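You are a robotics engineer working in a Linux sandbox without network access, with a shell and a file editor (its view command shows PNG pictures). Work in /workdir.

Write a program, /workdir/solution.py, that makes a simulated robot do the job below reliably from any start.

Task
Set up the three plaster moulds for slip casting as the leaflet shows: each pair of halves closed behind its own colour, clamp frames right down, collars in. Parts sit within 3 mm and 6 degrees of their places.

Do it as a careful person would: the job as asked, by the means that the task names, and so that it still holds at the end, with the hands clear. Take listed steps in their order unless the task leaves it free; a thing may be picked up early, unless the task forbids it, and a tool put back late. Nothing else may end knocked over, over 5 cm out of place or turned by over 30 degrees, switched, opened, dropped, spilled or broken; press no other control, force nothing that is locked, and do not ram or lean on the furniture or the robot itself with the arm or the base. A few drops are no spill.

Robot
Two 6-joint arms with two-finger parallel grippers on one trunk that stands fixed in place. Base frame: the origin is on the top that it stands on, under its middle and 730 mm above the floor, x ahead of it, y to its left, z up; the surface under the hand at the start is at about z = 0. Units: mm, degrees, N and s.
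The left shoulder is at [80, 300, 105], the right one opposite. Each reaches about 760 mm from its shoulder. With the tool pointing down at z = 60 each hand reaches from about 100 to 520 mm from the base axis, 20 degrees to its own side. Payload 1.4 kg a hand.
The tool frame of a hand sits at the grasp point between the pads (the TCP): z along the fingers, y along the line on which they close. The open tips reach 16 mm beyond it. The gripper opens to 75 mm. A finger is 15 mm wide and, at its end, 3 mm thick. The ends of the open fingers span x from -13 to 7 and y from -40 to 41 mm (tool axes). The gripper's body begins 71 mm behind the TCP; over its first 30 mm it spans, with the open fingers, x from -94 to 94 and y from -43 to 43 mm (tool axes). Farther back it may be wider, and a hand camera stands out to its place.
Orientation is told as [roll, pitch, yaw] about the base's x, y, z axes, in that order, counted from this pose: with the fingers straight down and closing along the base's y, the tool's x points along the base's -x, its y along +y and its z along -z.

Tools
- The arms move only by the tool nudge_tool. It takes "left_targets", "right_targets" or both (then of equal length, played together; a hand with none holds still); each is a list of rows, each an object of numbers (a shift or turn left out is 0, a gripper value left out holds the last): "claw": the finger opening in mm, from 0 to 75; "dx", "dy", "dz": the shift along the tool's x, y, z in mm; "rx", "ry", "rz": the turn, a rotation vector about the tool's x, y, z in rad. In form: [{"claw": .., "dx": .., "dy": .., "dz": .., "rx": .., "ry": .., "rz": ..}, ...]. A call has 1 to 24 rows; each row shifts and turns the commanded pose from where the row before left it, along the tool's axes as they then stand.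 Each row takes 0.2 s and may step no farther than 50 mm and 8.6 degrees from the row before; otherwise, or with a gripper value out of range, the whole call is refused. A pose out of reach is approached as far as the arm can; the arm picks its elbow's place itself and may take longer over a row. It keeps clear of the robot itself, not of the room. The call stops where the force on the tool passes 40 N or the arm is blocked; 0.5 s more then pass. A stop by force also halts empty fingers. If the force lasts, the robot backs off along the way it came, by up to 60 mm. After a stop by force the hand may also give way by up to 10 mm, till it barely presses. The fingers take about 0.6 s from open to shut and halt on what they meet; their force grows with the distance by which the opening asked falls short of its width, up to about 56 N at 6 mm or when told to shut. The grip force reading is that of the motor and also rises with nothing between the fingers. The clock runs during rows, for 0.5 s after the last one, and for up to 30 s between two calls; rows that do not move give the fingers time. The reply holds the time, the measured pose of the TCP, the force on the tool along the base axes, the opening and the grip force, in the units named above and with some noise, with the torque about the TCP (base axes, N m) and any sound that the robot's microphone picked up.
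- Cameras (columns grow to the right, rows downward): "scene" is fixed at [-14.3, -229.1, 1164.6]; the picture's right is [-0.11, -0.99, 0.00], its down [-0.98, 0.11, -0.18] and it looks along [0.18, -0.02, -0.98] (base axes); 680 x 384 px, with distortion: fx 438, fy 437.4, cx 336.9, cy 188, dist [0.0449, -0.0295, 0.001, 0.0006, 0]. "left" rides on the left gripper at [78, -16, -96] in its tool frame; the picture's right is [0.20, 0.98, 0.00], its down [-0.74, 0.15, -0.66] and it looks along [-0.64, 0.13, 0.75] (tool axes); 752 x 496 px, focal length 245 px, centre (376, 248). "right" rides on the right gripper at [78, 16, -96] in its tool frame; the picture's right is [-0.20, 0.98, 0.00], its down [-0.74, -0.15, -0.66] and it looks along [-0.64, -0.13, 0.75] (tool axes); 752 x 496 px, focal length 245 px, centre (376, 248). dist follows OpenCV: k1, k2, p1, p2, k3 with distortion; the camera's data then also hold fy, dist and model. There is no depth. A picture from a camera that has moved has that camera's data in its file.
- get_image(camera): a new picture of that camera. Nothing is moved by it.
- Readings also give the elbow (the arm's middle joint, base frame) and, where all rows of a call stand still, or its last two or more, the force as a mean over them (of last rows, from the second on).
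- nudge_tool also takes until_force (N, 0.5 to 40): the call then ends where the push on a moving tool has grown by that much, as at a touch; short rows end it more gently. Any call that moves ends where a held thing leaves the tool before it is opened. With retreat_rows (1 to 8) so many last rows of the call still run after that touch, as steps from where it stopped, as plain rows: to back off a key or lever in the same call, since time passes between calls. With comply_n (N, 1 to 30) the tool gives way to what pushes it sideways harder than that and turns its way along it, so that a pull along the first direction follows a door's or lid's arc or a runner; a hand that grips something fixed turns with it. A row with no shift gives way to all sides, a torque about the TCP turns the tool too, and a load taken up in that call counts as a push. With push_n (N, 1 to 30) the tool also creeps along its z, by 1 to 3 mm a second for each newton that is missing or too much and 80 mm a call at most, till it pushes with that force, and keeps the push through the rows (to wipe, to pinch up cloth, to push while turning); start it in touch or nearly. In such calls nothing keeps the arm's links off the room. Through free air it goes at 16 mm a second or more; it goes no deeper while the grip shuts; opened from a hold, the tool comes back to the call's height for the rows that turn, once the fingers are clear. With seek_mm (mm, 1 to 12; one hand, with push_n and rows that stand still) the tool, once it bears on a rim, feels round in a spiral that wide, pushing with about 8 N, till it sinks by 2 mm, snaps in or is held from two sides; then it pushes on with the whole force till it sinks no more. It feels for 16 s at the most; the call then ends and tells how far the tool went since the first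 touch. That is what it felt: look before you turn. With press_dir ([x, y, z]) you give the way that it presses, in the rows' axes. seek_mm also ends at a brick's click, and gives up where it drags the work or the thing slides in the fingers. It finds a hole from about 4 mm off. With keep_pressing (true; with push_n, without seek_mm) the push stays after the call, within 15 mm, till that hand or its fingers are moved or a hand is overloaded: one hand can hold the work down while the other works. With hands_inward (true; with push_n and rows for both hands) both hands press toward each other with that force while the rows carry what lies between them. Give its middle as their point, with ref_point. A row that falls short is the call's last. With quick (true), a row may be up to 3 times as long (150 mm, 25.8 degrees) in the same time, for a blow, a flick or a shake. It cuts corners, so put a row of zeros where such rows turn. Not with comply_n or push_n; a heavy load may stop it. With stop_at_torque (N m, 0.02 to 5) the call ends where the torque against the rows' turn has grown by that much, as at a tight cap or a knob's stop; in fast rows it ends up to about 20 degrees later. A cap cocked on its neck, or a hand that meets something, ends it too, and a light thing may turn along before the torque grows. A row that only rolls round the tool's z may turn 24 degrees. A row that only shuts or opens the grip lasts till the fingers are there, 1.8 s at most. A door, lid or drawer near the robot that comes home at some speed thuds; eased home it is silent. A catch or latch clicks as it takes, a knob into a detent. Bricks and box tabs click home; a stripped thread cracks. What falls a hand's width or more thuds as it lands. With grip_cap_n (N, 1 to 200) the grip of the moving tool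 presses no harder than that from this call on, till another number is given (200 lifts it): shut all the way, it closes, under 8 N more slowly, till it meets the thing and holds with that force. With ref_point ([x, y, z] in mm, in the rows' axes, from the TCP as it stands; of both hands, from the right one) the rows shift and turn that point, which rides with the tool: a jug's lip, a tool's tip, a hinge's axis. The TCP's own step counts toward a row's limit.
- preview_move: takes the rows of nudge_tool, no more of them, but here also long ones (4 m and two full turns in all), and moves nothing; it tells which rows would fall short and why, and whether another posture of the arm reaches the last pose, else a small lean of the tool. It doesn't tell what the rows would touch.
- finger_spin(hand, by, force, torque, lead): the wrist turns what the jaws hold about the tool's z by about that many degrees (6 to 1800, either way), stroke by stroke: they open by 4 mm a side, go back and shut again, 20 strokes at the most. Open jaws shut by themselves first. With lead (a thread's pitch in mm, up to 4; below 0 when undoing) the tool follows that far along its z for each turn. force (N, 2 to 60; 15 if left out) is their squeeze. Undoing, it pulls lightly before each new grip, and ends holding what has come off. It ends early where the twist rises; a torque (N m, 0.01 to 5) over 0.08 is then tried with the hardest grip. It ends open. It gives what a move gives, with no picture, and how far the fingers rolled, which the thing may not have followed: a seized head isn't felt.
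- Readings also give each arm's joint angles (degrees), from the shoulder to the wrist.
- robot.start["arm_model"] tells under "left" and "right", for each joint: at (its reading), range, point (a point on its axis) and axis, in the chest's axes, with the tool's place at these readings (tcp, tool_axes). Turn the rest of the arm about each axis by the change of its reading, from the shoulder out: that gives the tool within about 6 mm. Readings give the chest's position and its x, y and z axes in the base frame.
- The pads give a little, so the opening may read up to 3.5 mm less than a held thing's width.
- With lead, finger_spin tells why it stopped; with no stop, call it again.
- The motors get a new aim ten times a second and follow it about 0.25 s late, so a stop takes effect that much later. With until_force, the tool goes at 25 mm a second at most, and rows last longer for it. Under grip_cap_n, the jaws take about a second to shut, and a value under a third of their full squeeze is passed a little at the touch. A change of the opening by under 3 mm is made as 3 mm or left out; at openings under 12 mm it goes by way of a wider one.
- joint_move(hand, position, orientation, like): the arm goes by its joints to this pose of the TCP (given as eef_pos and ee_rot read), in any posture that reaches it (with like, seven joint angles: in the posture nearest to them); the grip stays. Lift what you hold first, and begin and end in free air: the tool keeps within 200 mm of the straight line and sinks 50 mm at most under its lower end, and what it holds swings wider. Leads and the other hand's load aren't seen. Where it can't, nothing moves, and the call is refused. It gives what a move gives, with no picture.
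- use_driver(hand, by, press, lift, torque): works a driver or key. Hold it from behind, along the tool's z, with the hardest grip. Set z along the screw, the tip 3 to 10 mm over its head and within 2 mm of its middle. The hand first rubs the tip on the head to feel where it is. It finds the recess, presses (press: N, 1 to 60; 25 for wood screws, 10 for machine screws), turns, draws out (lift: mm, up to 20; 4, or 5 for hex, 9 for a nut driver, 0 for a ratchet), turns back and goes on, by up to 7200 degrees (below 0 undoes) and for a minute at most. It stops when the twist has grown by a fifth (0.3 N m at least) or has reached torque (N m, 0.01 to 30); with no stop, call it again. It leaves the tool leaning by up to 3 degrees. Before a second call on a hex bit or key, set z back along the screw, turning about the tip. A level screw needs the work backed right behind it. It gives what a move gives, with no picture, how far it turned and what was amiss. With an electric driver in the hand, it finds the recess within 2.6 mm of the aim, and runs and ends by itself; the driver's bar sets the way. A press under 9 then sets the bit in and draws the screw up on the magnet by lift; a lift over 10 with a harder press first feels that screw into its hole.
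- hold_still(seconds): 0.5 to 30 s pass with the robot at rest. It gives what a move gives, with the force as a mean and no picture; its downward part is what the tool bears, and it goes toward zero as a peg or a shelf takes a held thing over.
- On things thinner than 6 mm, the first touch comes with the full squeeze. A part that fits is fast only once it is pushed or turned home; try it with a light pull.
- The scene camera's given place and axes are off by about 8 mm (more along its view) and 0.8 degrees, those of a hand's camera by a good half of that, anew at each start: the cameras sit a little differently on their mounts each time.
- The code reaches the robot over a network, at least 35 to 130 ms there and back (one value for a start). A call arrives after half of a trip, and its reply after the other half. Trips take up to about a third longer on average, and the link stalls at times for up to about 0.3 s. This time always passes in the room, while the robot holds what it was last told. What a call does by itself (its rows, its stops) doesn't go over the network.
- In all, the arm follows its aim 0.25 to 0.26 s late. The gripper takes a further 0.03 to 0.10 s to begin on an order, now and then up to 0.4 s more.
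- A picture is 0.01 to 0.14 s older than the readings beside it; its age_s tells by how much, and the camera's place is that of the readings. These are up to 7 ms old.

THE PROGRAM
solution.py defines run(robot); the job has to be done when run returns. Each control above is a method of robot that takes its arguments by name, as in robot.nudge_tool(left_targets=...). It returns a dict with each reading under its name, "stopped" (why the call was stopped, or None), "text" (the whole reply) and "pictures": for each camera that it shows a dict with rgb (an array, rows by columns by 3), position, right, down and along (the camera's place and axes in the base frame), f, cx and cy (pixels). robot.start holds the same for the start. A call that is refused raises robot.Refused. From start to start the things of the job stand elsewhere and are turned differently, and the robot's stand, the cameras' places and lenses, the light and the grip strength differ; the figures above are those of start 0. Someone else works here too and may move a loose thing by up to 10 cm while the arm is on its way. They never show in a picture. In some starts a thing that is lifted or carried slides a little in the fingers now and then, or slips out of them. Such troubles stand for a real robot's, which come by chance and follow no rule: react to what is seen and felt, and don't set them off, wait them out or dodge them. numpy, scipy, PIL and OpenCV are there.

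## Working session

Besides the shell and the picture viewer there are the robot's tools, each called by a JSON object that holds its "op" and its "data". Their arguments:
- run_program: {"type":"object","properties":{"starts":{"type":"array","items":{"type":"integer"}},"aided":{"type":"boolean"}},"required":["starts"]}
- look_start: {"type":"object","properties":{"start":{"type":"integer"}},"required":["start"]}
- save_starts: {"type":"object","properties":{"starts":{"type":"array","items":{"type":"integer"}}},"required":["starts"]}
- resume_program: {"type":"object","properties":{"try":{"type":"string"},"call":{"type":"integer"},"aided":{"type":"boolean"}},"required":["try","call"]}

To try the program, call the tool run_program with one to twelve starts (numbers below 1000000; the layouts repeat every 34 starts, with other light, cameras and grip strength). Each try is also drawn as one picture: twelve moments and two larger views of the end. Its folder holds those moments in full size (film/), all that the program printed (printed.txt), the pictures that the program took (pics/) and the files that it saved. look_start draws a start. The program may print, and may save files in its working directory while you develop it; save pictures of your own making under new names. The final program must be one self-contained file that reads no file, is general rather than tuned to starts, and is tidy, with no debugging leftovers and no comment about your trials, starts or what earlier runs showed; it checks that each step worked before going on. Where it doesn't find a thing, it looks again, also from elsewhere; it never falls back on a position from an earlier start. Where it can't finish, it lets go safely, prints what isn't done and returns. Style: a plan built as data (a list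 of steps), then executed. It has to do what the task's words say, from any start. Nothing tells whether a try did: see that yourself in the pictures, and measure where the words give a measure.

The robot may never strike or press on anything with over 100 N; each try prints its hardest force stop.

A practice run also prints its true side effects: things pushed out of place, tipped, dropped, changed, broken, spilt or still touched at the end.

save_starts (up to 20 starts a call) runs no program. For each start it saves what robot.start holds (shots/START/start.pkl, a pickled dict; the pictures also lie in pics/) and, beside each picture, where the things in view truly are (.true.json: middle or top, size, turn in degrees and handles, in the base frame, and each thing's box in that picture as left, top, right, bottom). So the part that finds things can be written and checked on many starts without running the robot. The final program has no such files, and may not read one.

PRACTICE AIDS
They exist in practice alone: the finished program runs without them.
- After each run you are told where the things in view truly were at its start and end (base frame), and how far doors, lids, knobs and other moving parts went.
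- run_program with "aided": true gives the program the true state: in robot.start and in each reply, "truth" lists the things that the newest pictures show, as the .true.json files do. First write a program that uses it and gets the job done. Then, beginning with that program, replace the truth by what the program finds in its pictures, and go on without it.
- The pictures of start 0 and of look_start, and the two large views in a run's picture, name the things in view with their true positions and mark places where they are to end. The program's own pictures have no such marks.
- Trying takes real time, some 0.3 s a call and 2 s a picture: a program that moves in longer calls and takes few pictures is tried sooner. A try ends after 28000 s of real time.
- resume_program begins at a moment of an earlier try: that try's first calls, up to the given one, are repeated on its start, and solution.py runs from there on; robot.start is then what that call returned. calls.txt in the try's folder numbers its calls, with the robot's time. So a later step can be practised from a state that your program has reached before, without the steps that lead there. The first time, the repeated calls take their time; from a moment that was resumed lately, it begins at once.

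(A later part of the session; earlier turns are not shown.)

```bash
cd /workdir && cat src/b_shapes.py && sed -n 1,424p src/f_find.py | grep -n "def \|^class " && cat x_dev.py x_cap.py x_one.py x_short.py build.py
```

```text
# ---------------------------------------------------------------- shapes

HEIGHTS = {"red": 46, "blue": 70, "green": 58}
PITCH = 105
POCKETS = {"red": -PITCH, "blue": 0, "green": PITCH}
BOARD, FLOOR, FOOT, SHOULDER, SPIGOT = 9, 12, 17.8, 22.6, 9.1


def box(x, y, z):
    return np.array(list(itertools.product(x, y, z)), float)


def drum(levels, sides=12):
    """Corners of a round body, given as (radius, height) pairs."""
    turns = np.arange(sides) * 2 * math.pi / sides
    return np.array([(r * math.cos(t), r * math.sin(t), z) for r, z in levels for t in turns])


def hull(corners):
    """The planes (outward normal, offset) of a convex body."""
    return np.unique(np.round(ConvexHull(corners).equations, 4) + 0.0, axis=0)


class Shape:
    """A rigid thing: convex solids that hide and collide, and points along the edges that show."""

    def __init__(self, name, colour=None, sides=1, spacing=2.5):
        self.name, self.colour, self.spacing, self.parts = name, colour, spacing, [self]
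        self.ups, self.tumbles = [Z], []      # the axes that may point up: as it is laid down, and after a fall
        self.twins = np.array([pose(turn=rot(Z * 2 * math.pi * i / sides)) for i in range(sides)])
        self.corners, self.planes, self.rows, self.patches, self.barrels = [], [], [], [], []

    def solid(self, corners):
        self.corners.append(np.asarray(corners, float))
        self.planes.append(hull(corners))

    def line(self, a, b, face, other, weight=1.0):
        """An edge between two faces with the given outward normals."""
        a, b = np.asarray(a, float), np.asarray(b, float)
        count = max(2, round(norm(b - a) / self.spacing))
        for t in (np.arange(count) + 0.8) / (count + 0.6):
            self.rows.append(np.r_[a + t * (b - a), unit(b - a), unit(face), unit(other), weight])

    def loop(self, corners, face, others=None, weight=1.0):
        for i, a in enumerate(corners):
            self.line(a, corners[(i + 1) % len(corners)], face, face if others is None else others[i], weight)

    def square(self, x, y, z, face, outward=1, weight=1.0):
        """A level rectangle whose edges lead on to upright faces."""
        corners = [(x[0], y[0], z), (x[1], y[0], z), (x[1], y[1], z), (x[0], y[1], z)]
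        self.loop(corners, face, [outward * n for n in (-Y, X, Y, -X)], weight)

    def arc(self, radius, z, face, wall, span=(0, 2 * math.pi), weight=1.0):
        """A level arc; its wall's normal is given as (outward, upward)."""
        count = max(4, round(radius * (span[1] - span[0]) / self.spacing))
        for t in span[0] + (np.arange(count) + 0.5) / count * (span[1] - span[0]):
            out = np.array([math.cos(t), math.sin(t), 0])
            self.rows.append(np.r_[radius * out + z * Z, np.cross(Z, out), face,
                                   unit(wall[0] * out + wall[1] * Z), weight])

    def patch(self, colour, centre, u, v):
        """A rectangle of one colour that faces along u x v."""
        centre, u, v = (np.asarray(a, float) for a in (centre, u, v))
        face = unit(np.cross(u, v))
        corners = np.array([centre - u - v, centre + u - v, centre + u + v, centre - u + v])
        self.patches.append((colour, corners, face))
        self.loop(corners, face, weight=2.5)

    def finish(self):
        rows = np.array(self.rows).reshape(-1, 13)
        self.points, self.tangents, self.faces, self.others = (rows[:, i:i + 3] for i in (0, 3, 6, 9))
        self.weights = rows[:, 12]
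        self.outline = np.vstack(self.corners)
        self.centre = (self.outline.min(0) + self.outline.max(0)) / 2
        self.radius = float(np.linalg.norm(self.outline - self.centre, axis=1).max())
        return self

    def up(self, place):
        """The axis that points up once the thing has come to rest from a pose."""
        axes = np.vstack(np.array(self.ups + self.tumbles) @ self.twins[:, :3, :3])
        return axes[(axes @ place[2, :3]).argmax()]


def half_shape(colour):
    """Origin under the middle of the parting face; x points out of that face."""
    s = Shape(f"{colour} half", "white", 1)
    height = HEIGHTS[colour]
    step, bevel, top, neck = height - SHOULDER, height - 3.4, 23.25, 10.5
    s.solid(box((-28, 0), (-28, 28), (0, step)))
    s.solid(np.vstack([box((-25, 0), (-25, 25), (step, bevel)), box((-top, 0), (-top, top), (height,))]))
    for half, z, face, hollow in ((28, 0, -Z, 15), (28, step, Z, None), (top, height, Z, neck)):
        s.line((-half, -half, z), (-half, half, z), face, -X)
        for side in (-1, 1):
            s.line((-half, side * half, z), (0, side * half, z), face, side * Y)
            if hollow:
                s.line((0, side * hollow, z), (0, side * half, z), face, X)
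    s.line((-25, -25, bevel), (-25, 25, bevel), Z, -X, weight=-1)
    for side in (-1, 1):
        s.line((-25, side * 25, bevel), (0, side * 25, bevel), Z, side * Y, weight=-1)
        for half, z in ((28, (0, step)), (25, (step, bevel))):
            s.line((-half, side * half, z[0]), (-half, side * half, z[1]), -X, side * Y)
            s.line((0, side * half, z[0]), (0, side * half, z[1]), X, side * Y)
        s.line((0, side * neck, height - 16), (0, side * neck, height), X, -side * Y)
    s.arc(neck, height, Z, (-1, 0), (math.pi / 2, 3 * math.pi / 2))
    s.patch(colour, (-18.2, 0, height), 3.1 * X, 17.9 * Y)
    s.patch(colour, (-28, 0, step - 5.3), 3.2 * Z, 22 * Y)
    s.ups, s.tumbles = [Z, X, -X], [Y, -Y, -Z]
    return s.finish()


def pair_shape(colour):
    """Two halves, closed; it has the left one's axes."""
    s, half, mirror = Shape(f"{colour} pair", "white"), HALF_SHAPES[colour], np.diag([-1.0, -1.0, 1.0])
    for corners in half.corners:
        s.solid(np.vstack([corners, corners @ mirror]))
    for turn in (np.eye(3), mirror):
        s.rows += [np.r_[(row[:12].reshape(4, 3) @ turn).ravel(), row[12]] for row in half.rows if row[0] < 0]
        s.patches += [(colour, corners @ turn, face @ turn) for _, corners, face in half.patches]
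    s.parts = [half, half]
    return s.finish()


def foot_shape():
    s = Shape("foot", "white", 4)
    s.solid(box((-28, 28), (-28, 28), (0, FOOT)))
    s.solid(drum([(15, FOOT), (13, 23)]))
    s.square((-28, 28), (-28, 28), FOOT, Z)
    s.square((-28, 28), (-28, 28), 0, -Z)
    for x, y in itertools.product((-1, 1), (-1, 1)):
        s.line((28 * x, 28 * y, 0), (28 * x, 28 * y, FOOT), x * X, y * Y)
    s.arc(13, 23, Z, (5, 2))
    s.arc(15, FOOT, Z, (5, 2))
    s.tumbles = [X, -Z]
    return s.finish()


def frame_shape():
    s = Shape("frame", "orange", 4)
    inner = 25.75
    for side in (-1, 1):
        s.solid(box((side * inner, side * 29), (-29, 29), (0, 16)))
        s.solid(box((-29, 29), (side * inner, side * 29), (0, 16)))
    for z, face in ((0, -Z), (16, Z)):
        s.square((-29, 29), (-29, 29), z, face)
        s.square((-inner, inner), (-inner, inner), z, face, -1)
    for x, y in itertools.product((-1, 1), (-1, 1)):
        s.line((29 * x, 29 * y, 0), (29 * x, 29 * y, 16), x * X, y * Y)
    s.tumbles = [X]
    return s.finish()


def collar_shape():
    s = Shape("collar", "dark", 24)
    s.solid(drum([(21, SPIGOT), (21, 26)], 20))
    s.solid(drum([(9.5, 0), (9.5, SPIGOT)]))
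    s.arc(21, 26, Z, (1, 0))
    s.arc(16.8, 26, Z, (-1, 0.6))
    s.arc(21, SPIGOT, -Z, (1, 0))
    s.arc(9.5, 0, -Z, (1, -3))
    s.barrels.append((21, SPIGOT, 26))
    s.ups, s.tumbles = [Z, unit((SPIGOT, 0, 12))], [X, -Z]
    return s.finish()


def bed_shape():
    """Origin under the middle pocket; x runs from the red pocket to the green one, the marks lie toward -y."""
    s = Shape("bed", "wood", 1, 4.0)
    front, back = -48, 42
    s.solid(box((-160, 160), (front, back), (0, FLOOR)))
    for side, edge in ((-1, front), (1, back)):
        s.solid(box((-160, 160), (side * 29, edge), (FLOOR, 18)))
        s.solid(box((side * 29, side * (PITCH - 29)), (-29, 29), (FLOOR, 18)))
        s.solid(box((side * (PITCH + 29), side * 160), (-29, 29), (FLOOR, 18)))
    s.square((-160, 160), (front, back), 18, Z)
    s.square((-160, 160), (front, back), 0, -Z)
    for colour, x in POCKETS.items():
        s.square((x - 29, x + 29), (-29, 29), 18, Z, -1)
        s.square((x - 29, x + 29), (-29, 29), FLOOR, Z, -1, weight=0.3)
        s.patch(colour, (x, -38.7, 18), 22 * X, 5.5 * Y)
    return s.finish()


def board_shape():
    s = Shape("board", "brown", 2, 10.0)
    s.solid(box((-165, 165), (-400, 400), (0, BOARD)))
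    s.square((-165, 165), (-400, 400), BOARD, Z)
    s.square((-165, 165), (-400, 400), 0, -Z)
    return s.finish()


def leaflet_shape():
    """Origin under the middle of its lower edge; it leans back along x."""
    s = Shape("leaflet", "white", 1, 10.0)
    corners = np.array([(0, -210, 0), (0, 210, 0), (146, 210, 272), (146, -210, 272)], float)
    s.solid(np.vstack([corners, corners[2:] * (1, 1, 0)]))
    s.loop(corners, unit((-272, 0, 146)))
    return s.finish()


def finger_shape(hand, opening):
    """The fingers' edges that stand out against the scene in the hand's own camera (tool axes)."""
    s = Shape("fingers", spacing=2.0)
    s.corners.append(box((0,), (0,), (0,)))
    lines = [((7.2, 25.2, -54.5), (7.3, 7.55, -12.7)), ((7.3, 7.55, -12.7), (7.3, 2.7, 14.2)),
             ((4, 0.2, 14.8), (-5, -0.4, 14.0)), ((-5, -0.4, 14.0), (-45, 2.0, -30.7))]
    heel = [((-30, 24.9, -62.7), (7.3, 25.1, -62.6)), ((7.3, 25.1, -62.6), (7.2, 25.2, -54.8))]
    for side in (-1, 1):
        for ends in lines + (heel if (side > 0) == (hand == "right") else []):
            s.line(*((x, side * (y + opening / 2), z) for x, y, z in ends), X - Z, X - Z)
    return s.finish()


def gripper_solids(opening):
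    """Convex pieces of the fingers and of the gripper's body (tool axes)."""
    sections = [(16, -6, 2.6), (-12.7, -30, 7.6), (-36, -50, 17.5), (-55, -75, 25.3), (-64, -92, 25.3),
                (-80, -92, 25.3)]
    solids = []
    for side in (-1, 1):
        for pair in zip(sections, sections[1:]):
            solids.append(np.vstack([box((back, 7.4), (side * opening / 2, side * (opening / 2 + thick)), (z,))
                                     for z, back, thick in pair]))
    return solids + [box((-85, 8), (-46, 46), (-106, -70))]


FOOT_SHAPE, FRAME_SHAPE, COLLAR_SHAPE, BED_SHAPE = foot_shape(), frame_shape(), collar_shape(), bed_shape()
HALF_SHAPES = {colour: half_shape(colour) for colour in POCKETS}
PAIR_SHAPES = {colour: pair_shape(colour) for colour in POCKETS}
BOARD_SHAPE, LEAFLET_SHAPE = board_shape(), leaflet_shape()
10:def robot_solids(linkage, q):
18:def base_solids(linkage):
38:class View(Picture):
41:    def __init__(self, arm, data, others=()):
51:    def palette(self):
56:    def coloured(self, colour):
59:    def from_above(self, image, height):
68:    def likeness(self, shape, fit, hiders=()):
88:def votes(views, image, height):
98:def find_board(views):
106:def fit_board(view, seen, doubt):
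113:    def worth(step):
126:def in_front(view, shape, place, things):
139:def resting(shape, up, yaw, anchor=None):
146:def on_board(board, points):
151:def inward(board, spot):
156:def grounds(board, spot):
165:def perches(things, spot, lift):
175:def clearest(views, spot, radius):
177:    def worth(view):
185:class Guess:
192:    def weigh(self, view, things):
205:    def score(self):
210:    def overlaps(self, things):
216:def identify(everything, spot, planes, ways, things):
258:def ways_to_lie(shapes, colour, fallen):
267:class Sight:
270:    def __init__(self, robot, world):
276:    def snap(self, arm):
283:    def settle(self, views):
300:    def follow(self, view, first=(), hiders=()):
322:    def sway(self, bed):
331:    def seeds(self, views, colour, height, size, least):
340:    def account(self, views, things):
348:    def discover(self, views, wanted, fallen, thorough):
371:    def missing(self):
376:    def seat(self, shape, place):
390:    def take_stock(self, views, least=POSSIBLE, fallen=False, thorough=False):
405:    def clutter(self, views):
import pickle as _pk, time as _tm, traceback as _tb
_L=dict(f=None,views=[],n=0,scenes=[],drives=[],cap=globals().get('CAP',1750))
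def show(e): return '['+' '.join('%.1f'%v for v in np.asarray(e)*[1,1,1,57.3,57.3,57.3])+']'
def log(*a):
    if _L['f']: 
        with np.printoptions(precision=2,suppress=True,linewidth=200): print(*['%.2f'%x if isinstance(x,float) else x for x in a],file=_L['f'],flush=True)
def log_drive(paths,count,r):
    import re
    t=' | '.join(l for l in r.get('text','').splitlines() if l.strip() and not re.match(r'(left_|right_|clock|chest|left joints|right joints)',l))
    if r['clock']>_L.get('cap',1e9): raise RuntimeError('clock cap')
    for a in paths:
        log('  drive',a.hand[0],count,'t%.1f'%r['clock'],'F',np.round(a.force).astype(int),'w%.1f'%a.opening,'behind',(a.behind/DEG).round(1),'h',a.heading.astype(int),t[:400] if t!=_L.get('t') else '');_L['t']=t
        _L['drives'].append(dict(hand=a.hand,q=a.q,behind=a.behind,aim=a.aim.copy(),friction=a.friction.copy(),heading=a.heading,text=r.get('text'),clock=r['clock']))
def note_view(v,r=None):
    v.n=_L['n'];_L['n']+=1
    if r and r.get('truth'): _L.setdefault('truth',{})[v.n]=r['truth']
def log_view(v,fits,hiders):
    if not _L['f']: return
    _L['views'].append(dict(n=v.n,hand=v.hand,q=v.q,lash=v.lash,camera=v.camera,mount=v.mount,fits=[(t.shape.name,f.seen,f.support,f.length,inv(v.camera)@t.pose) for t,f in fits.items()],load=[(s.name,T) for s,T in hiders]))
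    if v.n>21: log('look',v.n,' '.join('%s:%d'%(t.shape.name.replace(' half','')[:5],100*f.support) for t,f in list(fits.items())[:7]))
def log_scene(job,say=1):
    _L['scenes'].append(dict(n=_L['n'],things=[(t.shape.name,t.pose) for t in job.world.things if not t.absent],H=job.sight.cloth if say else None,errors={k:v.copy() for k,v in job.world.errors.items()}))
    if say: log('== SCENE missing',[s.name for s in job.sight.missing()])
_run=globals().get('run')
def run(robot):
    _L['f']=open('log.txt','w');t0=_tm.process_time()
    try: _run(robot)
    except Exception: log('== CRASH',_tb.format_exc());print('CRASH')
    finally:
        log('== END cpu',_tm.process_time()-t0);_pk.dump(dict(views=_L['views'],scenes=_L['scenes'],drives=_L['drives'],truth=_L.get('truth'),start={k:v for k,v in robot.start.items() if k!='pictures'}),open('log.pkl','wb'))
CAP=1900
CAP=650
_stock=Job.take_stock
def _one(self):
    _stock(self)
    far={c:min(norm(apply(self.bed.pose,(x,0,0))[:2]-b) for b in ((0,0),(60,300),(60,-300))) for c,x in POCKETS.items()}
    c=min(far,key=far.get) if min(far.values())<165 else list(POCKETS)[int(self.bed.pose[0,3]*1000)%3]
    self.stages=[[s for s in st if s.colour==c] for st in self.stages]
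Job.take_stock=_one
_steps=leaflet_steps
def leaflet_steps(): return _steps()[:1]
import sys,glob,re
# build.py dev [extra.py ...] | final
s=''.join(open(f).read() for f in sorted(glob.glob('/workdir/src/*.py')))
if sys.argv[1]=='final': s=''.join(l for l in s.splitlines(True) if not l.rstrip().endswith('#DEV'))
else:
    for f in sys.argv[2:]+['/workdir/x_dev.py']: s+='\n\n'+open(f).read()
open('/workdir/solution.py','w').write(s)
```

```bash
cd /workdir && sed -n 1,424p src/f_find.py
```

```text
# ---------------------------------------------------------------- finding things

CELL = 4.0
CORNER, EXTENT = np.array([-80.0, -840.0]), np.array([200, 420])
GRID = CORNER + CELL * np.moveaxis(np.indices(EXTENT), 0, -1)


def robot_solids(linkage, q):
    """Solids around an arm's links."""
    points = linkage.chain(q)[0]
    knots = np.vstack([np.linspace(a, b, 4, endpoint=False) for a, b in zip(points, points[1:])] + [points[-1]])
    ball = drum([(22, -38), (42, -14), (42, 14), (22, 38)], 8)
    return [np.vstack([a + ball, b + ball]) for a, b in zip(knots, knots[1:])]


def base_solids(linkage):
    return [linkage.base + drum([(46, 0), (46, 130)]), linkage.base + box((-38, 38), (-102, 102), (0, 5))]


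MAST = [drum([(22, z)]) - X * (z - 100) / 4.5 for z in range(100, 500, 50)]
TRUNK = [drum([(52, 0), (52, 40), (36, 115)])] + [np.vstack(pair) for pair in zip(MAST, MAST[1:])]


# Tests on a pixel's tints and on its brightness.
COLOURS = {
    "white": lambda a, b, light: (abs(a - b / 2 - 0.14) < 0.09) & (abs(b - light / 880) < 0.15) & (light > 55),
    "dark": lambda a, b, light: (abs(a - b / 2 - 0.13) < 0.08) & (abs(b - 0.29) < 0.12) & (light < 150),
    "orange": lambda a, b, light: (a < light / 1200 - 0.22) & (b < -0.22) & (a > b - 0.2),
    "red": lambda a, b, light: (a < -0.15) & (a < b - 0.17) & (b > -0.3),
    "green": lambda a, b, light: (a > 0.22) & (a - b / 1.5 > 0.2 + light / 1500) & (b < 0.3),
    "blue": lambda a, b, light: (a > 0.2) & (b > 0.42),
    "brown": lambda a, b, light: (abs(a - b / 2) < 0.05) & (abs(b) < 0.15),
    "wood": lambda a, b, light: (abs(a - b / 2 - 0.18) < 0.13) & (b < light / 900 - 0.13) & (b > -0.35)}


class View(Picture):
    """A hand camera's picture, with the state that the robot was in."""

    def __init__(self, arm, data, others=()):
        super().__init__(data)
        self.hand, self.linkage, self.mount, self.q, self.lash = arm.hand, arm.linkage, arm.mount, arm.q, arm.lash
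        self.gains, self.free = arm.gains, ~self.painted(gripper_solids(arm.opening), inv(self.mount), 3)
        for other in others:
            self.free &= ~self.painted(robot_solids(other.linkage, other.q), inv(self.camera), 4)
            self.free &= ~self.painted(gripper_solids(other.opening), inv(self.camera) @ other.linkage.tool(other.q), 12)
        self.unexplained = self.free.copy()

    def palette(self):
        """For each pixel, one bit for each of the COLOURS."""
        tints = self.tints(self.gains)
        return np.packbits([test(*tints) for test in COLOURS.values()], 0, "little")[0]

    def coloured(self, colour):
        return self.palette & (1 << list(COLOURS).index(colour)) > 0

    def from_above(self, image, height):
        """The image as it lies on a level plane, over the grid."""
        back = inv(self.camera)
        plane = np.column_stack([back[:3, 1] * CELL, back[:3, 0] * CELL, apply(back, [*CORNER, height])])
        lens = np.array([[self.f, 0, self.middle[0]], [0, self.f, self.middle[1]], [0, 0, 1]])
        warped = cv2.warpPerspective(image.astype(np.uint8), lens @ plane, tuple(EXTENT[::-1].tolist()),
                                     flags=cv2.INTER_NEAREST | cv2.WARP_INVERSE_MAP)
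        return warped * (GRID @ back[2, :2] + back[2, 2] * height + back[2, 3] > 20)

    def likeness(self, shape, fit, hiders=()):
        """How well edges and colours speak for a fit; about 1 for a plain view of the right thing."""
        open_ = self.free.copy()
        for other, seen in hiders:
            if norm(apply(seen, other.centre)) < norm(apply(fit.seen, shape.centre)):
                open_ &= ~self.painted(other.corners, seen)
        body, score = self.painted(shape.corners, fit.seen) & open_, 0.0
        for colour, corners, face in shape.patches:
            if (fit.seen[:3, :3] @ face) @ unit(apply(fit.seen, corners[0])) < -0.15:
                mark = self.painted([corners], fit.seen) & open_
                score += 16 * ((mark & self.coloured(colour)).sum() - 0.35 * mark.sum())
                body &= ~self.painted([corners], fit.seen, 1)
        score += (body & self.coloured(shape.colour)).sum() - 0.3 * body.sum()
        if shape.colour == "white":
            score -= 10 * sum((body & self.coloured(colour)).sum() for colour in POCKETS)
        size = 42 if shape.colour == "white" else shape.radius
        area = (apply(fit.seen, shape.centre)[2] / self.f) ** 2 / (3 * size ** 2)
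        return score * area + (fit.support - 0.5) * fit.length * shape.spacing / (4 * size)


def votes(views, image, height):
    """Over the grid: the share of the views, the near ones first, in which the image is set; and their weight."""
    total = weight = 0
    for view in views:
        nearness = 1 / (1 + (((GRID - view.camera[:2, 3]) ** 2).sum(2) / 280 ** 2) ** 2)
        total = total + nearness * view.from_above(image(view) & view.unexplained, height)
        weight = weight + nearness * view.from_above(view.unexplained, height)
    return (total / (weight + 0.15)).astype(np.float32), weight


def find_board(views):
    """A first guess of the board's pose."""
    share = votes(views, lambda v: v.coloured("brown"), BOARD)[0] - votes(views, lambda v: v.coloured("wood"), BOARD)[0]
    size = np.ptp(BOARD_SHAPE.outline[:, :2], axis=0) / CELL
    sums = cv2.blur(share, tuple(size[::-1].astype(int).tolist()), borderType=cv2.BORDER_CONSTANT)
    return pose([*GRID.reshape(-1, 2)[sums.argmax()], 0])


def fit_board(view, seen, doubt):
    """Lays the board over the brown in a picture, then onto its edges."""
    rows, columns = np.nonzero(view.free[::9, ::9] & (view.coloured("brown") | view.coloured("wood"))[::9, ::9])
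    rays = view.rays(9.0 * np.column_stack([columns, rows]))
    signs = np.where(view.coloured("brown")[9 * rows, 9 * columns], 0.8, -0.15)      # the bed may hide a part of it
    chance, stiffness, half = np.random.default_rng(0), np.linalg.inv(doubt), BOARD_SHAPE.outline.max(0)[:2]

    def worth(step):
        back = inv(stepped(seen, step))
        ways = rays @ back[:3, :3].T
        hits = back[:2, 3] + ways[:, :2] * (back[2, 3] - BOARD) / np.maximum(-ways[:, 2:], 1e-6)
        return signs @ np.clip(0.5 + (half - np.abs(hits)).min(1) / 8, 0, 1) - step @ stiffness @ step / 2

    middle, scatter = np.zeros(6), doubt
    for _ in range(7):
        best = np.array(sorted(chance.multivariate_normal(middle, scatter, 120), key=worth)[-15:])
        middle, scatter = best.mean(0), 0.8 * np.cov(best.T) + 0.2 * scatter
    return fit_shape(view, BOARD_SHAPE, stepped(seen, middle), (seen, stiffness / 2), reaches=(6, 4, 3, 2, 2))


def in_front(view, shape, place, things):
    """Those of the things that may hide a part of the shape, with their poses in the camera."""
    back = inv(view.camera)
    aim = apply(back @ place, shape.centre)
    hiders = []
    for thing in things:
        other = apply(back, thing.centre)
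        gap = norm(other - aim * np.clip(other @ aim / (aim @ aim), 0, 1))
        if thing.shape is not BOARD_SHAPE and not thing.absent and gap < shape.radius + thing.shape.radius:
            hiders.append((thing.shape, back @ thing.pose))
    return hiders


def resting(shape, up, yaw, anchor=None):
    """The pose of a shape that rests on the plane z = 0, one of its axes up and its anchor over the origin."""
    turn = rot(Z * yaw) @ aligning(up, Z)
    middle = turn @ (shape.centre if anchor is None else anchor)
    return pose([-middle[0], -middle[1], -(shape.outline @ turn[2]).min()], turn)


def on_board(board, points):
    """How far inside the board's outline the points lie."""
    return (BOARD_SHAPE.outline.max(0)[:2] - np.abs(apply(inv(board), points)[..., :2])).min(-1)


def inward(board, spot):
    """The direction in which the board lies from its edge nearest to a spot."""
    return unit([on_board(board, spot + way) - on_board(board, spot) for way in (X, Y, Z)])


def grounds(board, spot):
    """The planes that a thing may rest on at a spot: the board, the table, or the slope across the board's edge."""
    depth = on_board(board, spot)
    planes = [pose([*spot[:2], BOARD * (depth > -10)])]
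    if -40 < depth < 10:
        planes.append(pose([*spot[:2], min(BOARD, BOARD + 0.2 * depth)], rot(np.cross(inward(board, spot), Z) * 0.2)))
    return planes


def perches(things, spot, lift):
    """The planes, about so high, on which a fallen thing may lie on top of other things or lean against them."""
    near = [apply(t.pose, shape_points(t.shape)) for t in things if t.shape in PARTS and not t.absent]
    points = np.vstack([[(*spot[:2], 0)], *near])
    if points[np.linalg.norm(points[:, :2] - spot[:2], axis=1) < 45, 2].max() < max(14, lift):
        return []
    level = pose([*spot[:2], BOARD + max(6, lift)])
    return [level] + [level @ pose(turn=rot(turns(2, yaw * DEG) @ X * 0.4)) for yaw in range(0, 360, 60)]


def clearest(views, spot, radius):
    """The views in the order of how well they show a place."""
    def worth(view):
        there = apply(inv(view.camera), spot + drum([(radius, -10), (radius, 20)], 8))
        return (view.shows(view.pixels(there)) & (there[:, 2] > 20)).mean() ** 3 / max(180, norm(there.mean(0))) \
            * (norm(there.mean(0)) < 520)
    return sorted((view for view in views if worth(view) > 1 / 1400), key=worth, reverse=True)


@dataclass(eq=False)
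class Guess:
    shape: Shape
    pose: np.ndarray
    doubt: np.ndarray
    ground: float = 0.0       # the height of what it is taken to lie on
    scores: list = field(default_factory=list)

    def weigh(self, view, things):
        """Fits the guess to one more view."""
        seen, axes = inv(view.camera) @ self.pose, in_axes(view.camera)
        own, hiders = axes @ self.doubt @ axes.T, in_front(view, self.shape, self.pose, things)
        blur = spread(2 + norm(seen[:3, 3]) / 100, 1.5)
        fit = track(view, self.shape, seen, own + blur, hiders)
        self.scores.append(view.likeness(self.shape, fit, hiders))
        if fit.support > 0.5:
            gain = own @ np.linalg.inv(np.eye(6) + fit.info @ (own + blur))
            self.pose = stepped(self.pose, axes.T @ gain @ (fit.pull - fit.info @ offset(fit.seen, seen)))
            self.doubt = axes.T @ (own - gain @ fit.info @ own) @ axes

    @property
    def score(self):
        lowest = apply(self.pose, self.shape.outline)[:, 2].min()
        misfit = max(0, -4.5 - lowest, lowest - 4.5 - max(BOARD, 1.3 * self.ground))
        return sum(self.scores) / (len(self.scores) + 0.5) - misfit / 20

    def overlaps(self, things):
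        inner = apply(self.pose, self.shape.centre + 0.6 * (self.shape.outline - self.shape.centre))
        return any((apply(inv(t.pose), inner) @ planes[:, :3].T + planes[:, 3]).max(1).min() < -3
                   for t in things if not t.absent and t.shape is not BOARD_SHAPE for planes in t.shape.planes)


def identify(everything, spot, planes, ways, things):
    """The likeliest things at a spot. Each way (a shape, its axis that is up, its point at the spot) is tried."""
    views, tried = clearest(everything, spot, 35), []
    large = ways[0][0] is BED_SHAPE
    doubt = spread((7, 7, 5), 3 if large else 6)
    for view in views[:2]:
        back, near, starts = inv(view.camera), in_front(view, FOOT_SHAPE, pose(spot), things), []
        reach = 4 + 26 * view.f / max(100, apply(back, spot)[2])
        for (shape, up, anchor), ground in itertools.product(ways, planes[:1] if large else planes):
            span = 360 / len(shape.twins) if abs(up[2]) > 0.99 else 360
            tries = [view.slide(shape, back @ ground @ resting(shape, up, yaw * DEG, anchor), reach, near)
                     for yaw in np.arange(0, span, 4 if large else 12)]
            scores = np.array([score for score, _ in tries])
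            peaks = np.flatnonzero((scores >= np.roll(scores, 1)) & (scores >= np.roll(scores, -1)))
            for rank, i in enumerate(peaks[np.argsort(-scores[peaks])][:3]):
                head_start = 0.1 * (rank == 0 and abs(up[2]) > 0.99)
                starts.append((scores[i] + head_start, Guess(shape, view.camera @ tries[i][1], doubt, ground[2, 3])))
        for _, guess in sorted(starts, key=lambda start: -start[0])[:16]:
            guess.weigh(view, things)
            tried.append(guess)
    for count in (8, 3):
        tried = sorted((g for g in tried if not g.overlaps(things)), key=lambda g: -g.score)[:count]
        if tried:
            views = clearest(everything, apply(tried[0].pose, tried[0].shape.centre), 35)[:5]
        for guess in tried:
            guess.scores, guess.doubt = [], doubt / 2
            for view in views:
                guess.weigh(view, things)
    return sorted(tried, key=lambda g: -g.score)


# What gives a thing away: a colour at a height, the size of its blot, the least share of the views, and the shapes.
CLUES = [("green", 24, 7, 0.1, [BED_SHAPE]), ("blue", 24, 7, 0.1, [BED_SHAPE]),
         *((colour, HEIGHTS[colour] + 6, 7, 0.07, [shape]) for colour, shape in HALF_SHAPES.items()),
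         ("white", 24, 12, 0.25, [FOOT_SHAPE, *HALF_SHAPES.values()]),
         ("orange", 17, 20, 0.08, [FRAME_SHAPE]), ("dark", 22, 11, 0.25, [COLLAR_SHAPE])]
WANTED = {BED_SHAPE: 1, FOOT_SHAPE: 3, FRAME_SHAPE: 3, COLLAR_SHAPE: 3, **dict.fromkeys(HALF_SHAPES.values(), 2)}
PARTS = [*WANTED, *PAIR_SHAPES.values()]
SURE, POSSIBLE = 0.55, 0.4
LIFTS = (0, 22, 45, 75)           # how high over the board a fallen thing is looked for


def ways_to_lie(shapes, colour, fallen):
    """What a blot of colour may be: a mark on an upright thing, or the thing itself in any of its resting poses."""
    ways = []
    for shape in shapes:
        marks = [(shape, Z, corners.mean(0)) for name, corners, _ in shape.patches if name == colour]
        ways += marks[:1] or [(shape, up, None) for up in shape.ups + shape.tumbles * fallen]
    return ways


class Sight:
    """Takes pictures, finds things in them and keeps the world up to date."""

    def __init__(self, robot, world):
        self.robot, self.world = robot, world
        self.board = self.leaflet = None
        self.cloth = np.zeros(EXTENT, np.float32)
        self.fixtures = TRUNK + [solid for arm in world.arms for solid in base_solids(arm.linkage)]

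    def snap(self, arm):
        reply = self.robot.get_image(camera=arm.hand)
        view = View(arm, reply["pictures"][arm.hand], [other for other in self.world.arms if other is not arm])
        view.camera = self.world.camera(view)
        note_view(view, reply)  #DEV
        return view

    def settle(self, views):
        """Finds the board and the leaflet, and by the board the errors of the arms."""
        world = self.world
        self.board = world.add(BOARD_SHAPE, find_board(views), spread((25, 25, 0.1), (0.05, 0.05, 2)))
        for view in views:
            world.advance(view)
            seen, _, doubt = world.sight(view, self.board)
            fit = fit_board(view, seen, doubt)
            if fit.support > 0.5 and fit.length > 20:
                world.observe(view, self.board, fit)
        for view in views:
            self.follow(view)
        guess = Guess(LEAFLET_SHAPE, self.board.pose @ pose(175 * X), spread((12, 25, 3), (0.3, 3, 1)))
        for view in clearest(views, apply(guess.pose, LEAFLET_SHAPE.centre), 60)[:8]:
            guess.weigh(view, [])
        self.leaflet = world.add(LEAFLET_SHAPE, guess.pose, spread(1, 0.1))

    def follow(self, view, first=(), hiders=()):
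        """Fits the known things to a view; gives the fits of those that should show in it."""
        world, fits = self.world, {}
        world.advance(view)
        view.camera = world.camera(view)
        for thing in sorted(world.things, key=lambda t: (t not in first, t.shape.radius < 100,
                                                         norm(t.centre - view.camera[:3, 3]))):
            if thing.absent or thing is self.leaflet or norm(thing.centre - view.camera[:3, 3]) > 380 + thing.shape.radius:
                continue
            seen, _, doubt = world.sight(view, thing)
            near = [*in_front(view, thing.shape, thing.pose, set(world.things) - {thing}), *hiders]
            if view.edges(thing.shape, seen, near)[3].sum() < 25:
                continue
            fits[thing] = fit = track(view, thing.shape, seen, doubt, near)
            if fit.support > 0.6:
                world.observe(view, thing, fit)
                view.camera, thing.misses = world.camera(view), 0
            elif fit.support < 0.35 and fit.length * thing.shape.spacing > 4 * thing.shape.radius:
                thing.misses += 1
        log_view(view, fits, hiders)  #DEV
        return fits

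    def sway(self, bed):
        """How a bed that juts out over the board's edge may rock on it, as a doubt of its pose."""
        pockets = apply(bed.pose, [(x, 0, 0) for x in POCKETS.values()])
        depths = on_board(self.board.pose, pockets)
        way = inward(self.board.pose, pockets[depths.argmin()])
        pivot = pockets[depths.argmin()] - way * depths.min()
        step = lever(bed.pose[:3, 3] - pivot) @ np.r_[0, 0, 0, np.cross(way, Z)] * 1.5 * DEG
        return np.outer(step, step) * (depths.min() < 12 and depths.max() > -60)

    def seeds(self, views, colour, height, size, least):
        """Spots where the views agree on a colour that no known thing accounts for, the clearest first."""
        share = cv2.GaussianBlur(votes(views, lambda v: v.coloured(colour), height)[0], (0, 0), size / CELL)
        peaks = (share == cv2.dilate(share, np.ones((11, 11), np.uint8))) & (share > least)
        spots = np.column_stack([GRID[peaks], np.full(peaks.sum(), height)])[np.argsort(-share[peaks])]
        behind = apply(inv(self.leaflet.pose), spots)
        return spots[(spots[:, 0] > -45) & (spots[:, 0] < 640) & (on_board(self.board.pose, spots) > -260)
                     & ((behind[:, 0] < -5) | (np.abs(behind[:, 1]) > 235))]

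    def account(self, views, things):
        """Masks what is known already; of the bed only its marks, since something may lie on it."""
        solids = [apply(thing.pose, corners) for thing in things if thing is not self.board and not thing.absent
                  for corners in ([patch[1] for patch in thing.shape.patches] if thing.shape is BED_SHAPE
                                  else thing.shape.corners)]
        for view in views:
            view.unexplained = view.free & ~view.painted(self.fixtures + solids, inv(view.camera), 3)

    def discover(self, views, wanted, fallen, thorough):
        """Guesses for the things that are wanted (a count for each shape), the surest first."""
        found = []
        for lift, (colour, height, size, least, shapes) in itertools.product([None, *LIFTS * thorough], CLUES):
            shapes, tried = [shape for shape in shapes if wanted.get(shape)], []
            for _ in range(2 if lift is not None else 24 if len(shapes) > 1 else 9):
                if all(sum(g.shape is shape and g.score > SURE for g in found) >= wanted[shape] for shape in shapes):
                    break
                things = self.world.things + [Thing(g.shape, g.pose, None) for g in found if g.score > SURE or not fallen]
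                self.account(views, things)
                spots = ((spot, grounds(self.board.pose, spot) if lift is None else perches(things, spot, lift))
                         for spot in self.seeds(views, colour, height + (lift or 0), size, least)
                         if all(norm(spot - other) > 20 for other in tried))
                spot, planes = next(((spot, planes) for spot, planes in spots if planes), (None, None))
                if spot is None:
                    break
                best = [guess for guess in identify(views, spot, planes, ways_to_lie(shapes, colour, fallen), things)[:1]
                        if guess.score > (SURE if colour in POCKETS else POSSIBLE)]
                found += best
                if fallen or not best:
                    tried.append(spot)
        return sorted(found, key=lambda g: -g.score)

    def missing(self):
        counts = {shape: count - sum(t.shape.parts.count(shape) for t in self.world.things if not t.lost)
                  for shape, count in WANTED.items()}
        return {shape: count for shape, count in counts.items() if count}

    def seat(self, shape, place):
        """The pose and its doubt; a thing that lies level on the board or on the table is set down on it."""
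        up = shape.up(place)
        level = pose(place[:3, 3], aligning(place[:3, :3] @ up, Z) @ place[:3, :3])
        corners = apply(level, shape.outline)
        lowest = corners[:, 2].min()
        depths = on_board(self.board.pose, corners[corners[:, 2] < lowest + 1])
        if angle(place[:3, :3] @ up, Z) * shape.radius < 4.5 + 2 * (shape is COLLAR_SHAPE) and (
                depths.mean() > 6 or depths.max() < -3):
            ground = BOARD * (depths.mean() > 0)
            if abs(lowest - ground) < 8:
                return shifted(level, (ground - lowest) * Z), spread((6, 6, 0.4), (0.3, 0.3, 3))
        return place, spread((6, 6, 5), 3)

    def take_stock(self, views, least=POSSIBLE, fallen=False, thorough=False):
        """Looks for what is missing in the views, and enters what it finds in the world."""
        world, found = self.world, []
        for guess in self.discover(views, self.missing(), fallen, thorough):
            if guess.shape in self.missing() and guess.score > least and not (fallen and guess.overlaps(found)):
                lost = [thing for thing in world.things if thing.lost and thing.shape is guess.shape]
                found.append(min(lost, key=lambda t: norm(t.pose[:3, 3] - guess.pose[:3, 3])) if lost
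                             else world.add(guess.shape, guess.pose, guess.doubt))
                world.put(found[-1], guess.pose, guess.doubt)
        for _ in range(2 if found else 0):
            for thing in found:
                world.put(thing, *self.seat(thing.shape, thing.pose))
            for view in views:
                self.follow(view)

    def clutter(self, views):
        """Over the grid, the height of the red cloth that lies about, carved from its outlines."""
        self.account(views, self.world.things)
        blots = {}
        for view in views:
            red = view.coloured("red") & view.unexplained
            warm = cv2.morphologyEx((red | view.coloured("orange") & view.unexplained).astype(np.uint8),
                                    cv2.MORPH_CLOSE, np.ones((7, 7), np.uint8))
            count, labels = cv2.connectedComponents(warm)
            blots[view] = np.zeros_like(warm)
            for label in np.flatnonzero(np.bincount(labels[red], minlength=count) > 400):
                cv2.fillConvexPoly(blots[view], cv2.convexHull(np.argwhere((labels == label) & red)[:, ::-1]), 1)
        heights = np.zeros(EXTENT, np.float32)
        for height in range(10, 170, 10):
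            share, weight = votes(views, lambda v: blots[v] > 0, height)
            heights[(share * (weight + 0.15) > 0.7 * weight) & (weight > 0.15) & (heights == height - 10)] = height
        heights = cv2.morphologyEx(heights, cv2.MORPH_OPEN, disc(3))
        count, labels = cv2.connectedComponents((heights > 0).astype(np.uint8))
        heap = (np.bincount(labels[heights > 70], minlength=count) > 60)[labels] & (heights > 0)
        return heap * np.minimum(heights, 30 + 2.5 * CELL * cv2.distanceTransform(heap.astype(np.uint8), cv2.DIST_L2, 5))
```

```bash
cd /workdir && cat common.py sub.py; cat t_plan.py; cat t_beds.py; ls scenes shots | head -80; cat tab.py
```

```text
exec(open('/workdir/dev.py').read())
def mk(name):
    if 'half' in name: return HALF_SHAPES[{'short':'red','mediu':'green','tall ':'blue'}[name[:5]]]
    return {'casting bed':BED_SHAPE,'mould foot':FOOT_SHAPE,'clamp frame':FRAME_SHAPE,'pouring collar':COLLAR_SHAPE,'mould parts board':BOARD_SHAPE}.get(name)
def tpose(t,s):
    c=s.centre.copy()
    if 'half' in t['name']: c[0]=-12.5
    R=rot(Z*(t['yaw']+(180 if 'half' in t['name'] else 90 if 'board' in t['name'] else 0))*DEG)
    return pose(np.array(t['centre'])-R@c,R)
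class Stub:
    def __init__(s,start): s.start=start
def survey_run(r):
    d=pickle.load(open(r+'/log.pkl','rb'));st=d['start'];st['pictures']={h:loadpic(f'{r}/pics/000_{h}.png') for h in HANDS}
    fs=sorted(glob.glob(r+'/pics/*t.png'))[2:]
    return Stub(st),list(zip(fs,d['log']))
BYNAME={x.name:x for x in [*WANTED,BOARD_SHAPE,LEAFLET_SHAPE,*PAIR_SHAPES.values()]}
class Replay:
    def __init__(s,run):
        s.r=r=glob.glob(f'/workdir/runs/{run}*')[0];s.d=d=pickle.load(open(r+'/log.pkl','rb'));st=d['start'];st['pictures']={h:loadpic(f'{r}/pics/000_{h}.png') for h in HANDS}
        s.arms=[Arm(Stub(st),h) for h in HANDS];s.V={v['n']:v for v in d['views']}
        s.fs=[f for f in sorted(glob.glob(r+'/pics/*t.png'),key=lambda f:int(os.path.basename(f).split('_')[0])) if not os.path.basename(f).startswith('000')]
    def scene(s,k):
        sc=s.d['scenes'][k];W=World(s.arms);W.errors={h:e.copy() for h,e in sc['errors'].items()};S=Sight(None,W);W.covariance*=0.02
        for n,T in sc['things']: W.add(BYNAME[n],T,spread(1,1))
        S.board,S.leaflet=W.things[:2];S.cloth=s.d['scenes'][0]['H'];return W,S
    def view(s,n,opening=75):
        v=s.V[n];a=s.arms[HANDS.index(v['hand'])];a.q,a.lash,a.opening=v['q'],v['lash'],opening;w=View(a,loadpic(s.fs[n]));w.camera=v['camera'];w.n=n;return w
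def desc(shape,T): return '%s(%d,%d,%d up%s)'%(shape.name,*apply(T,shape.centre),T[2,:3].round(2))
def sub(f,a,b,n=1):
    f='/workdir/src/'+[x for x in __import__('os').listdir('/workdir/src') if x.startswith(f)][0] if len(f)==1 else f
    s=open(f).read();assert s.count(a)>=1,(f,a);assert n!=1 or s.count(a)==1,(f,a,s.count(a));open(f,'w').write(s.replace(a,b))
def between(f,a,b,new):
    f='/workdir/src/'+[x for x in __import__('os').listdir('/workdir/src') if x.startswith(f)][0] if len(f)==1 else f
    s=open(f).read();assert s.count(a)==1,(f,a,s.count(a));i=s.index(a);j=s.index(b,i+1) if b else len(s);open(f,'w').write(s[:i]+new+s[j:])
exec(open('t_map.py').read().split("if __name__")[0]);import sys,copy
rb,_=survey_run('runs/009_start102');ARMS=[Arm(rb,h) for h in HANDS]
def scene(d):
    W=World(ARMS);W.errors=d['errors'];S=Sight(None,W)
    for n,T in d['things']: W.add(byname[n],T,spread(1,1))
    S.board,S.leaflet=W.things[:2];S.cloth=d['H'];return W,S
def dry(d):
    W,S=scene(d);bed=[t for t in W.things if t.shape is BED_SHAPE][0];done={};out=[]
    for stage in leaflet_steps():
        todo=list(stage)
        while todo:
            opts=[];routers={}
            for st in todo:
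                for t in W.things:
                    if t.shape is st.shape and t not in done.values():
                        r=routers.setdefault(t,None) or Router(S,t);routers[t]=r;goal=bed.pose@st.place
                        m=r.route(goal,ending(r,st,goal,[p for s,p in done.items() if s.colour==st.colour]))
                        if m: opts.append((m.cost,st,t,m))
            if not opts: out.append('FAIL:%s %s'%([str(s) for s in todo],[(desc(t),np.isfinite(r.first).any()) for t,r in routers.items()]));return out
            c,st,t,m=min(opts,key=lambda o:o[0]);txt=''
            for k in range(5):
                txt+='%s%d'%(m.arm.hand[0],round(angle(m.grip.pose[:3,2],-Z)/DEG));t.pose=m.goal
                if m.final: break
                r=Router(S,t);goal=bed.pose@st.place;m=r.route(goal,ending(r,st,goal,[p for s,p in done.items() if s.colour==st.colour]))
            out.append('%s:%.0f'%(txt,c));done[st]=t;todo.remove(st)
        out.append('|')
    return out
def desc(t): return '%s(%d,%d t%d)'%(t.shape.name,*t.centre[:2],angle(t.pose[2,:3],Z)/DEG)
if __name__=='__main__':
    for f in sorted(glob.glob('scenes/*.pkl'))[int(sys.argv[1])::2]:
        t0=time.time();o=dry(pickle.load(open(f,'rb')));print(f[7:-4],'%.0fs'%(time.time()-t0),' '.join(o),flush=True)
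exec(open('common.py').read())
B={}
for f in sorted(glob.glob('runs/01[678]*/log.pkl')):
    sc=pickle.load(open(f,'rb'))['scenes']
    if sc: B[int(f.split('start')[1].split('/')[0])%34]=dict(sc[0]['things'])
for f in glob.glob('scenes/*.pkl'): B.setdefault(int(os.path.basename(f)[:-4])%34,dict(pickle.load(open(f,'rb'))['things']))
for st in range(34):
    th=truths(st);bed=[t for t in th if t['name']=='casting bed'][0];T=tpose(bed,BED_SHAPE);brd=[t for t in th if 'board' in t['name']]
    if st in B: board,T=B[st]['board'],B[st]['bed']
    elif brd: board=tpose(brd[0],BOARD_SHAPE)
    else: board=pose((350,T[1,3],0))
    print(st,'' if st in B or brd else '~',bed['centre'],bed['yaw'],'t%d'%bed['tilt'],on_board(board,apply(T,[(x,0,0) for x in (-105,0,105)])).round(),end=' | ' if st%2==0 else '\n')
scenes:
102.pkl
104.pkl
105.pkl
108.pkl
110.pkl
112.pkl
116.pkl
119.pkl
121.pkl
123.pkl
129.pkl
132.pkl

shots:
0
1
10
11
12
13
14
15
16
17
18
19
2
20
21
22
23
24
25
26
27
28
29
3
30
31
32
33
34
35
4
5
6
7
8
9
import json,glob
for i in range(34):
    th={}
    for c in ['scene','left','right']:
        for t in json.load(open(f'shots/{i}/pics/000_{c}.true.json'))['things']:
            th[(t['name'],tuple(t['centre']))]=t
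    out=[]
    for k in sorted(th):
        t=th[k]
        n={'casting bed':'BED','mould foot':'F','short mould half':'S','medium mould half':'M','tall mould half':'T','clamp frame':'C','pouring collar':'P'}.get(t['name'],t['name'])
        c=[int(x) for x in t['centre']]
        s=f"{n}({c[0]},{c[1]},{c[2]}"
        if n not in 'P': s+=f" y{int(t.get('yaw',999))}"
        if t.get('tilt',0)>0: s+=f" t{t['tilt']}"
        out.append(s+')')
    print(i,len(out),' '.join(out))
```

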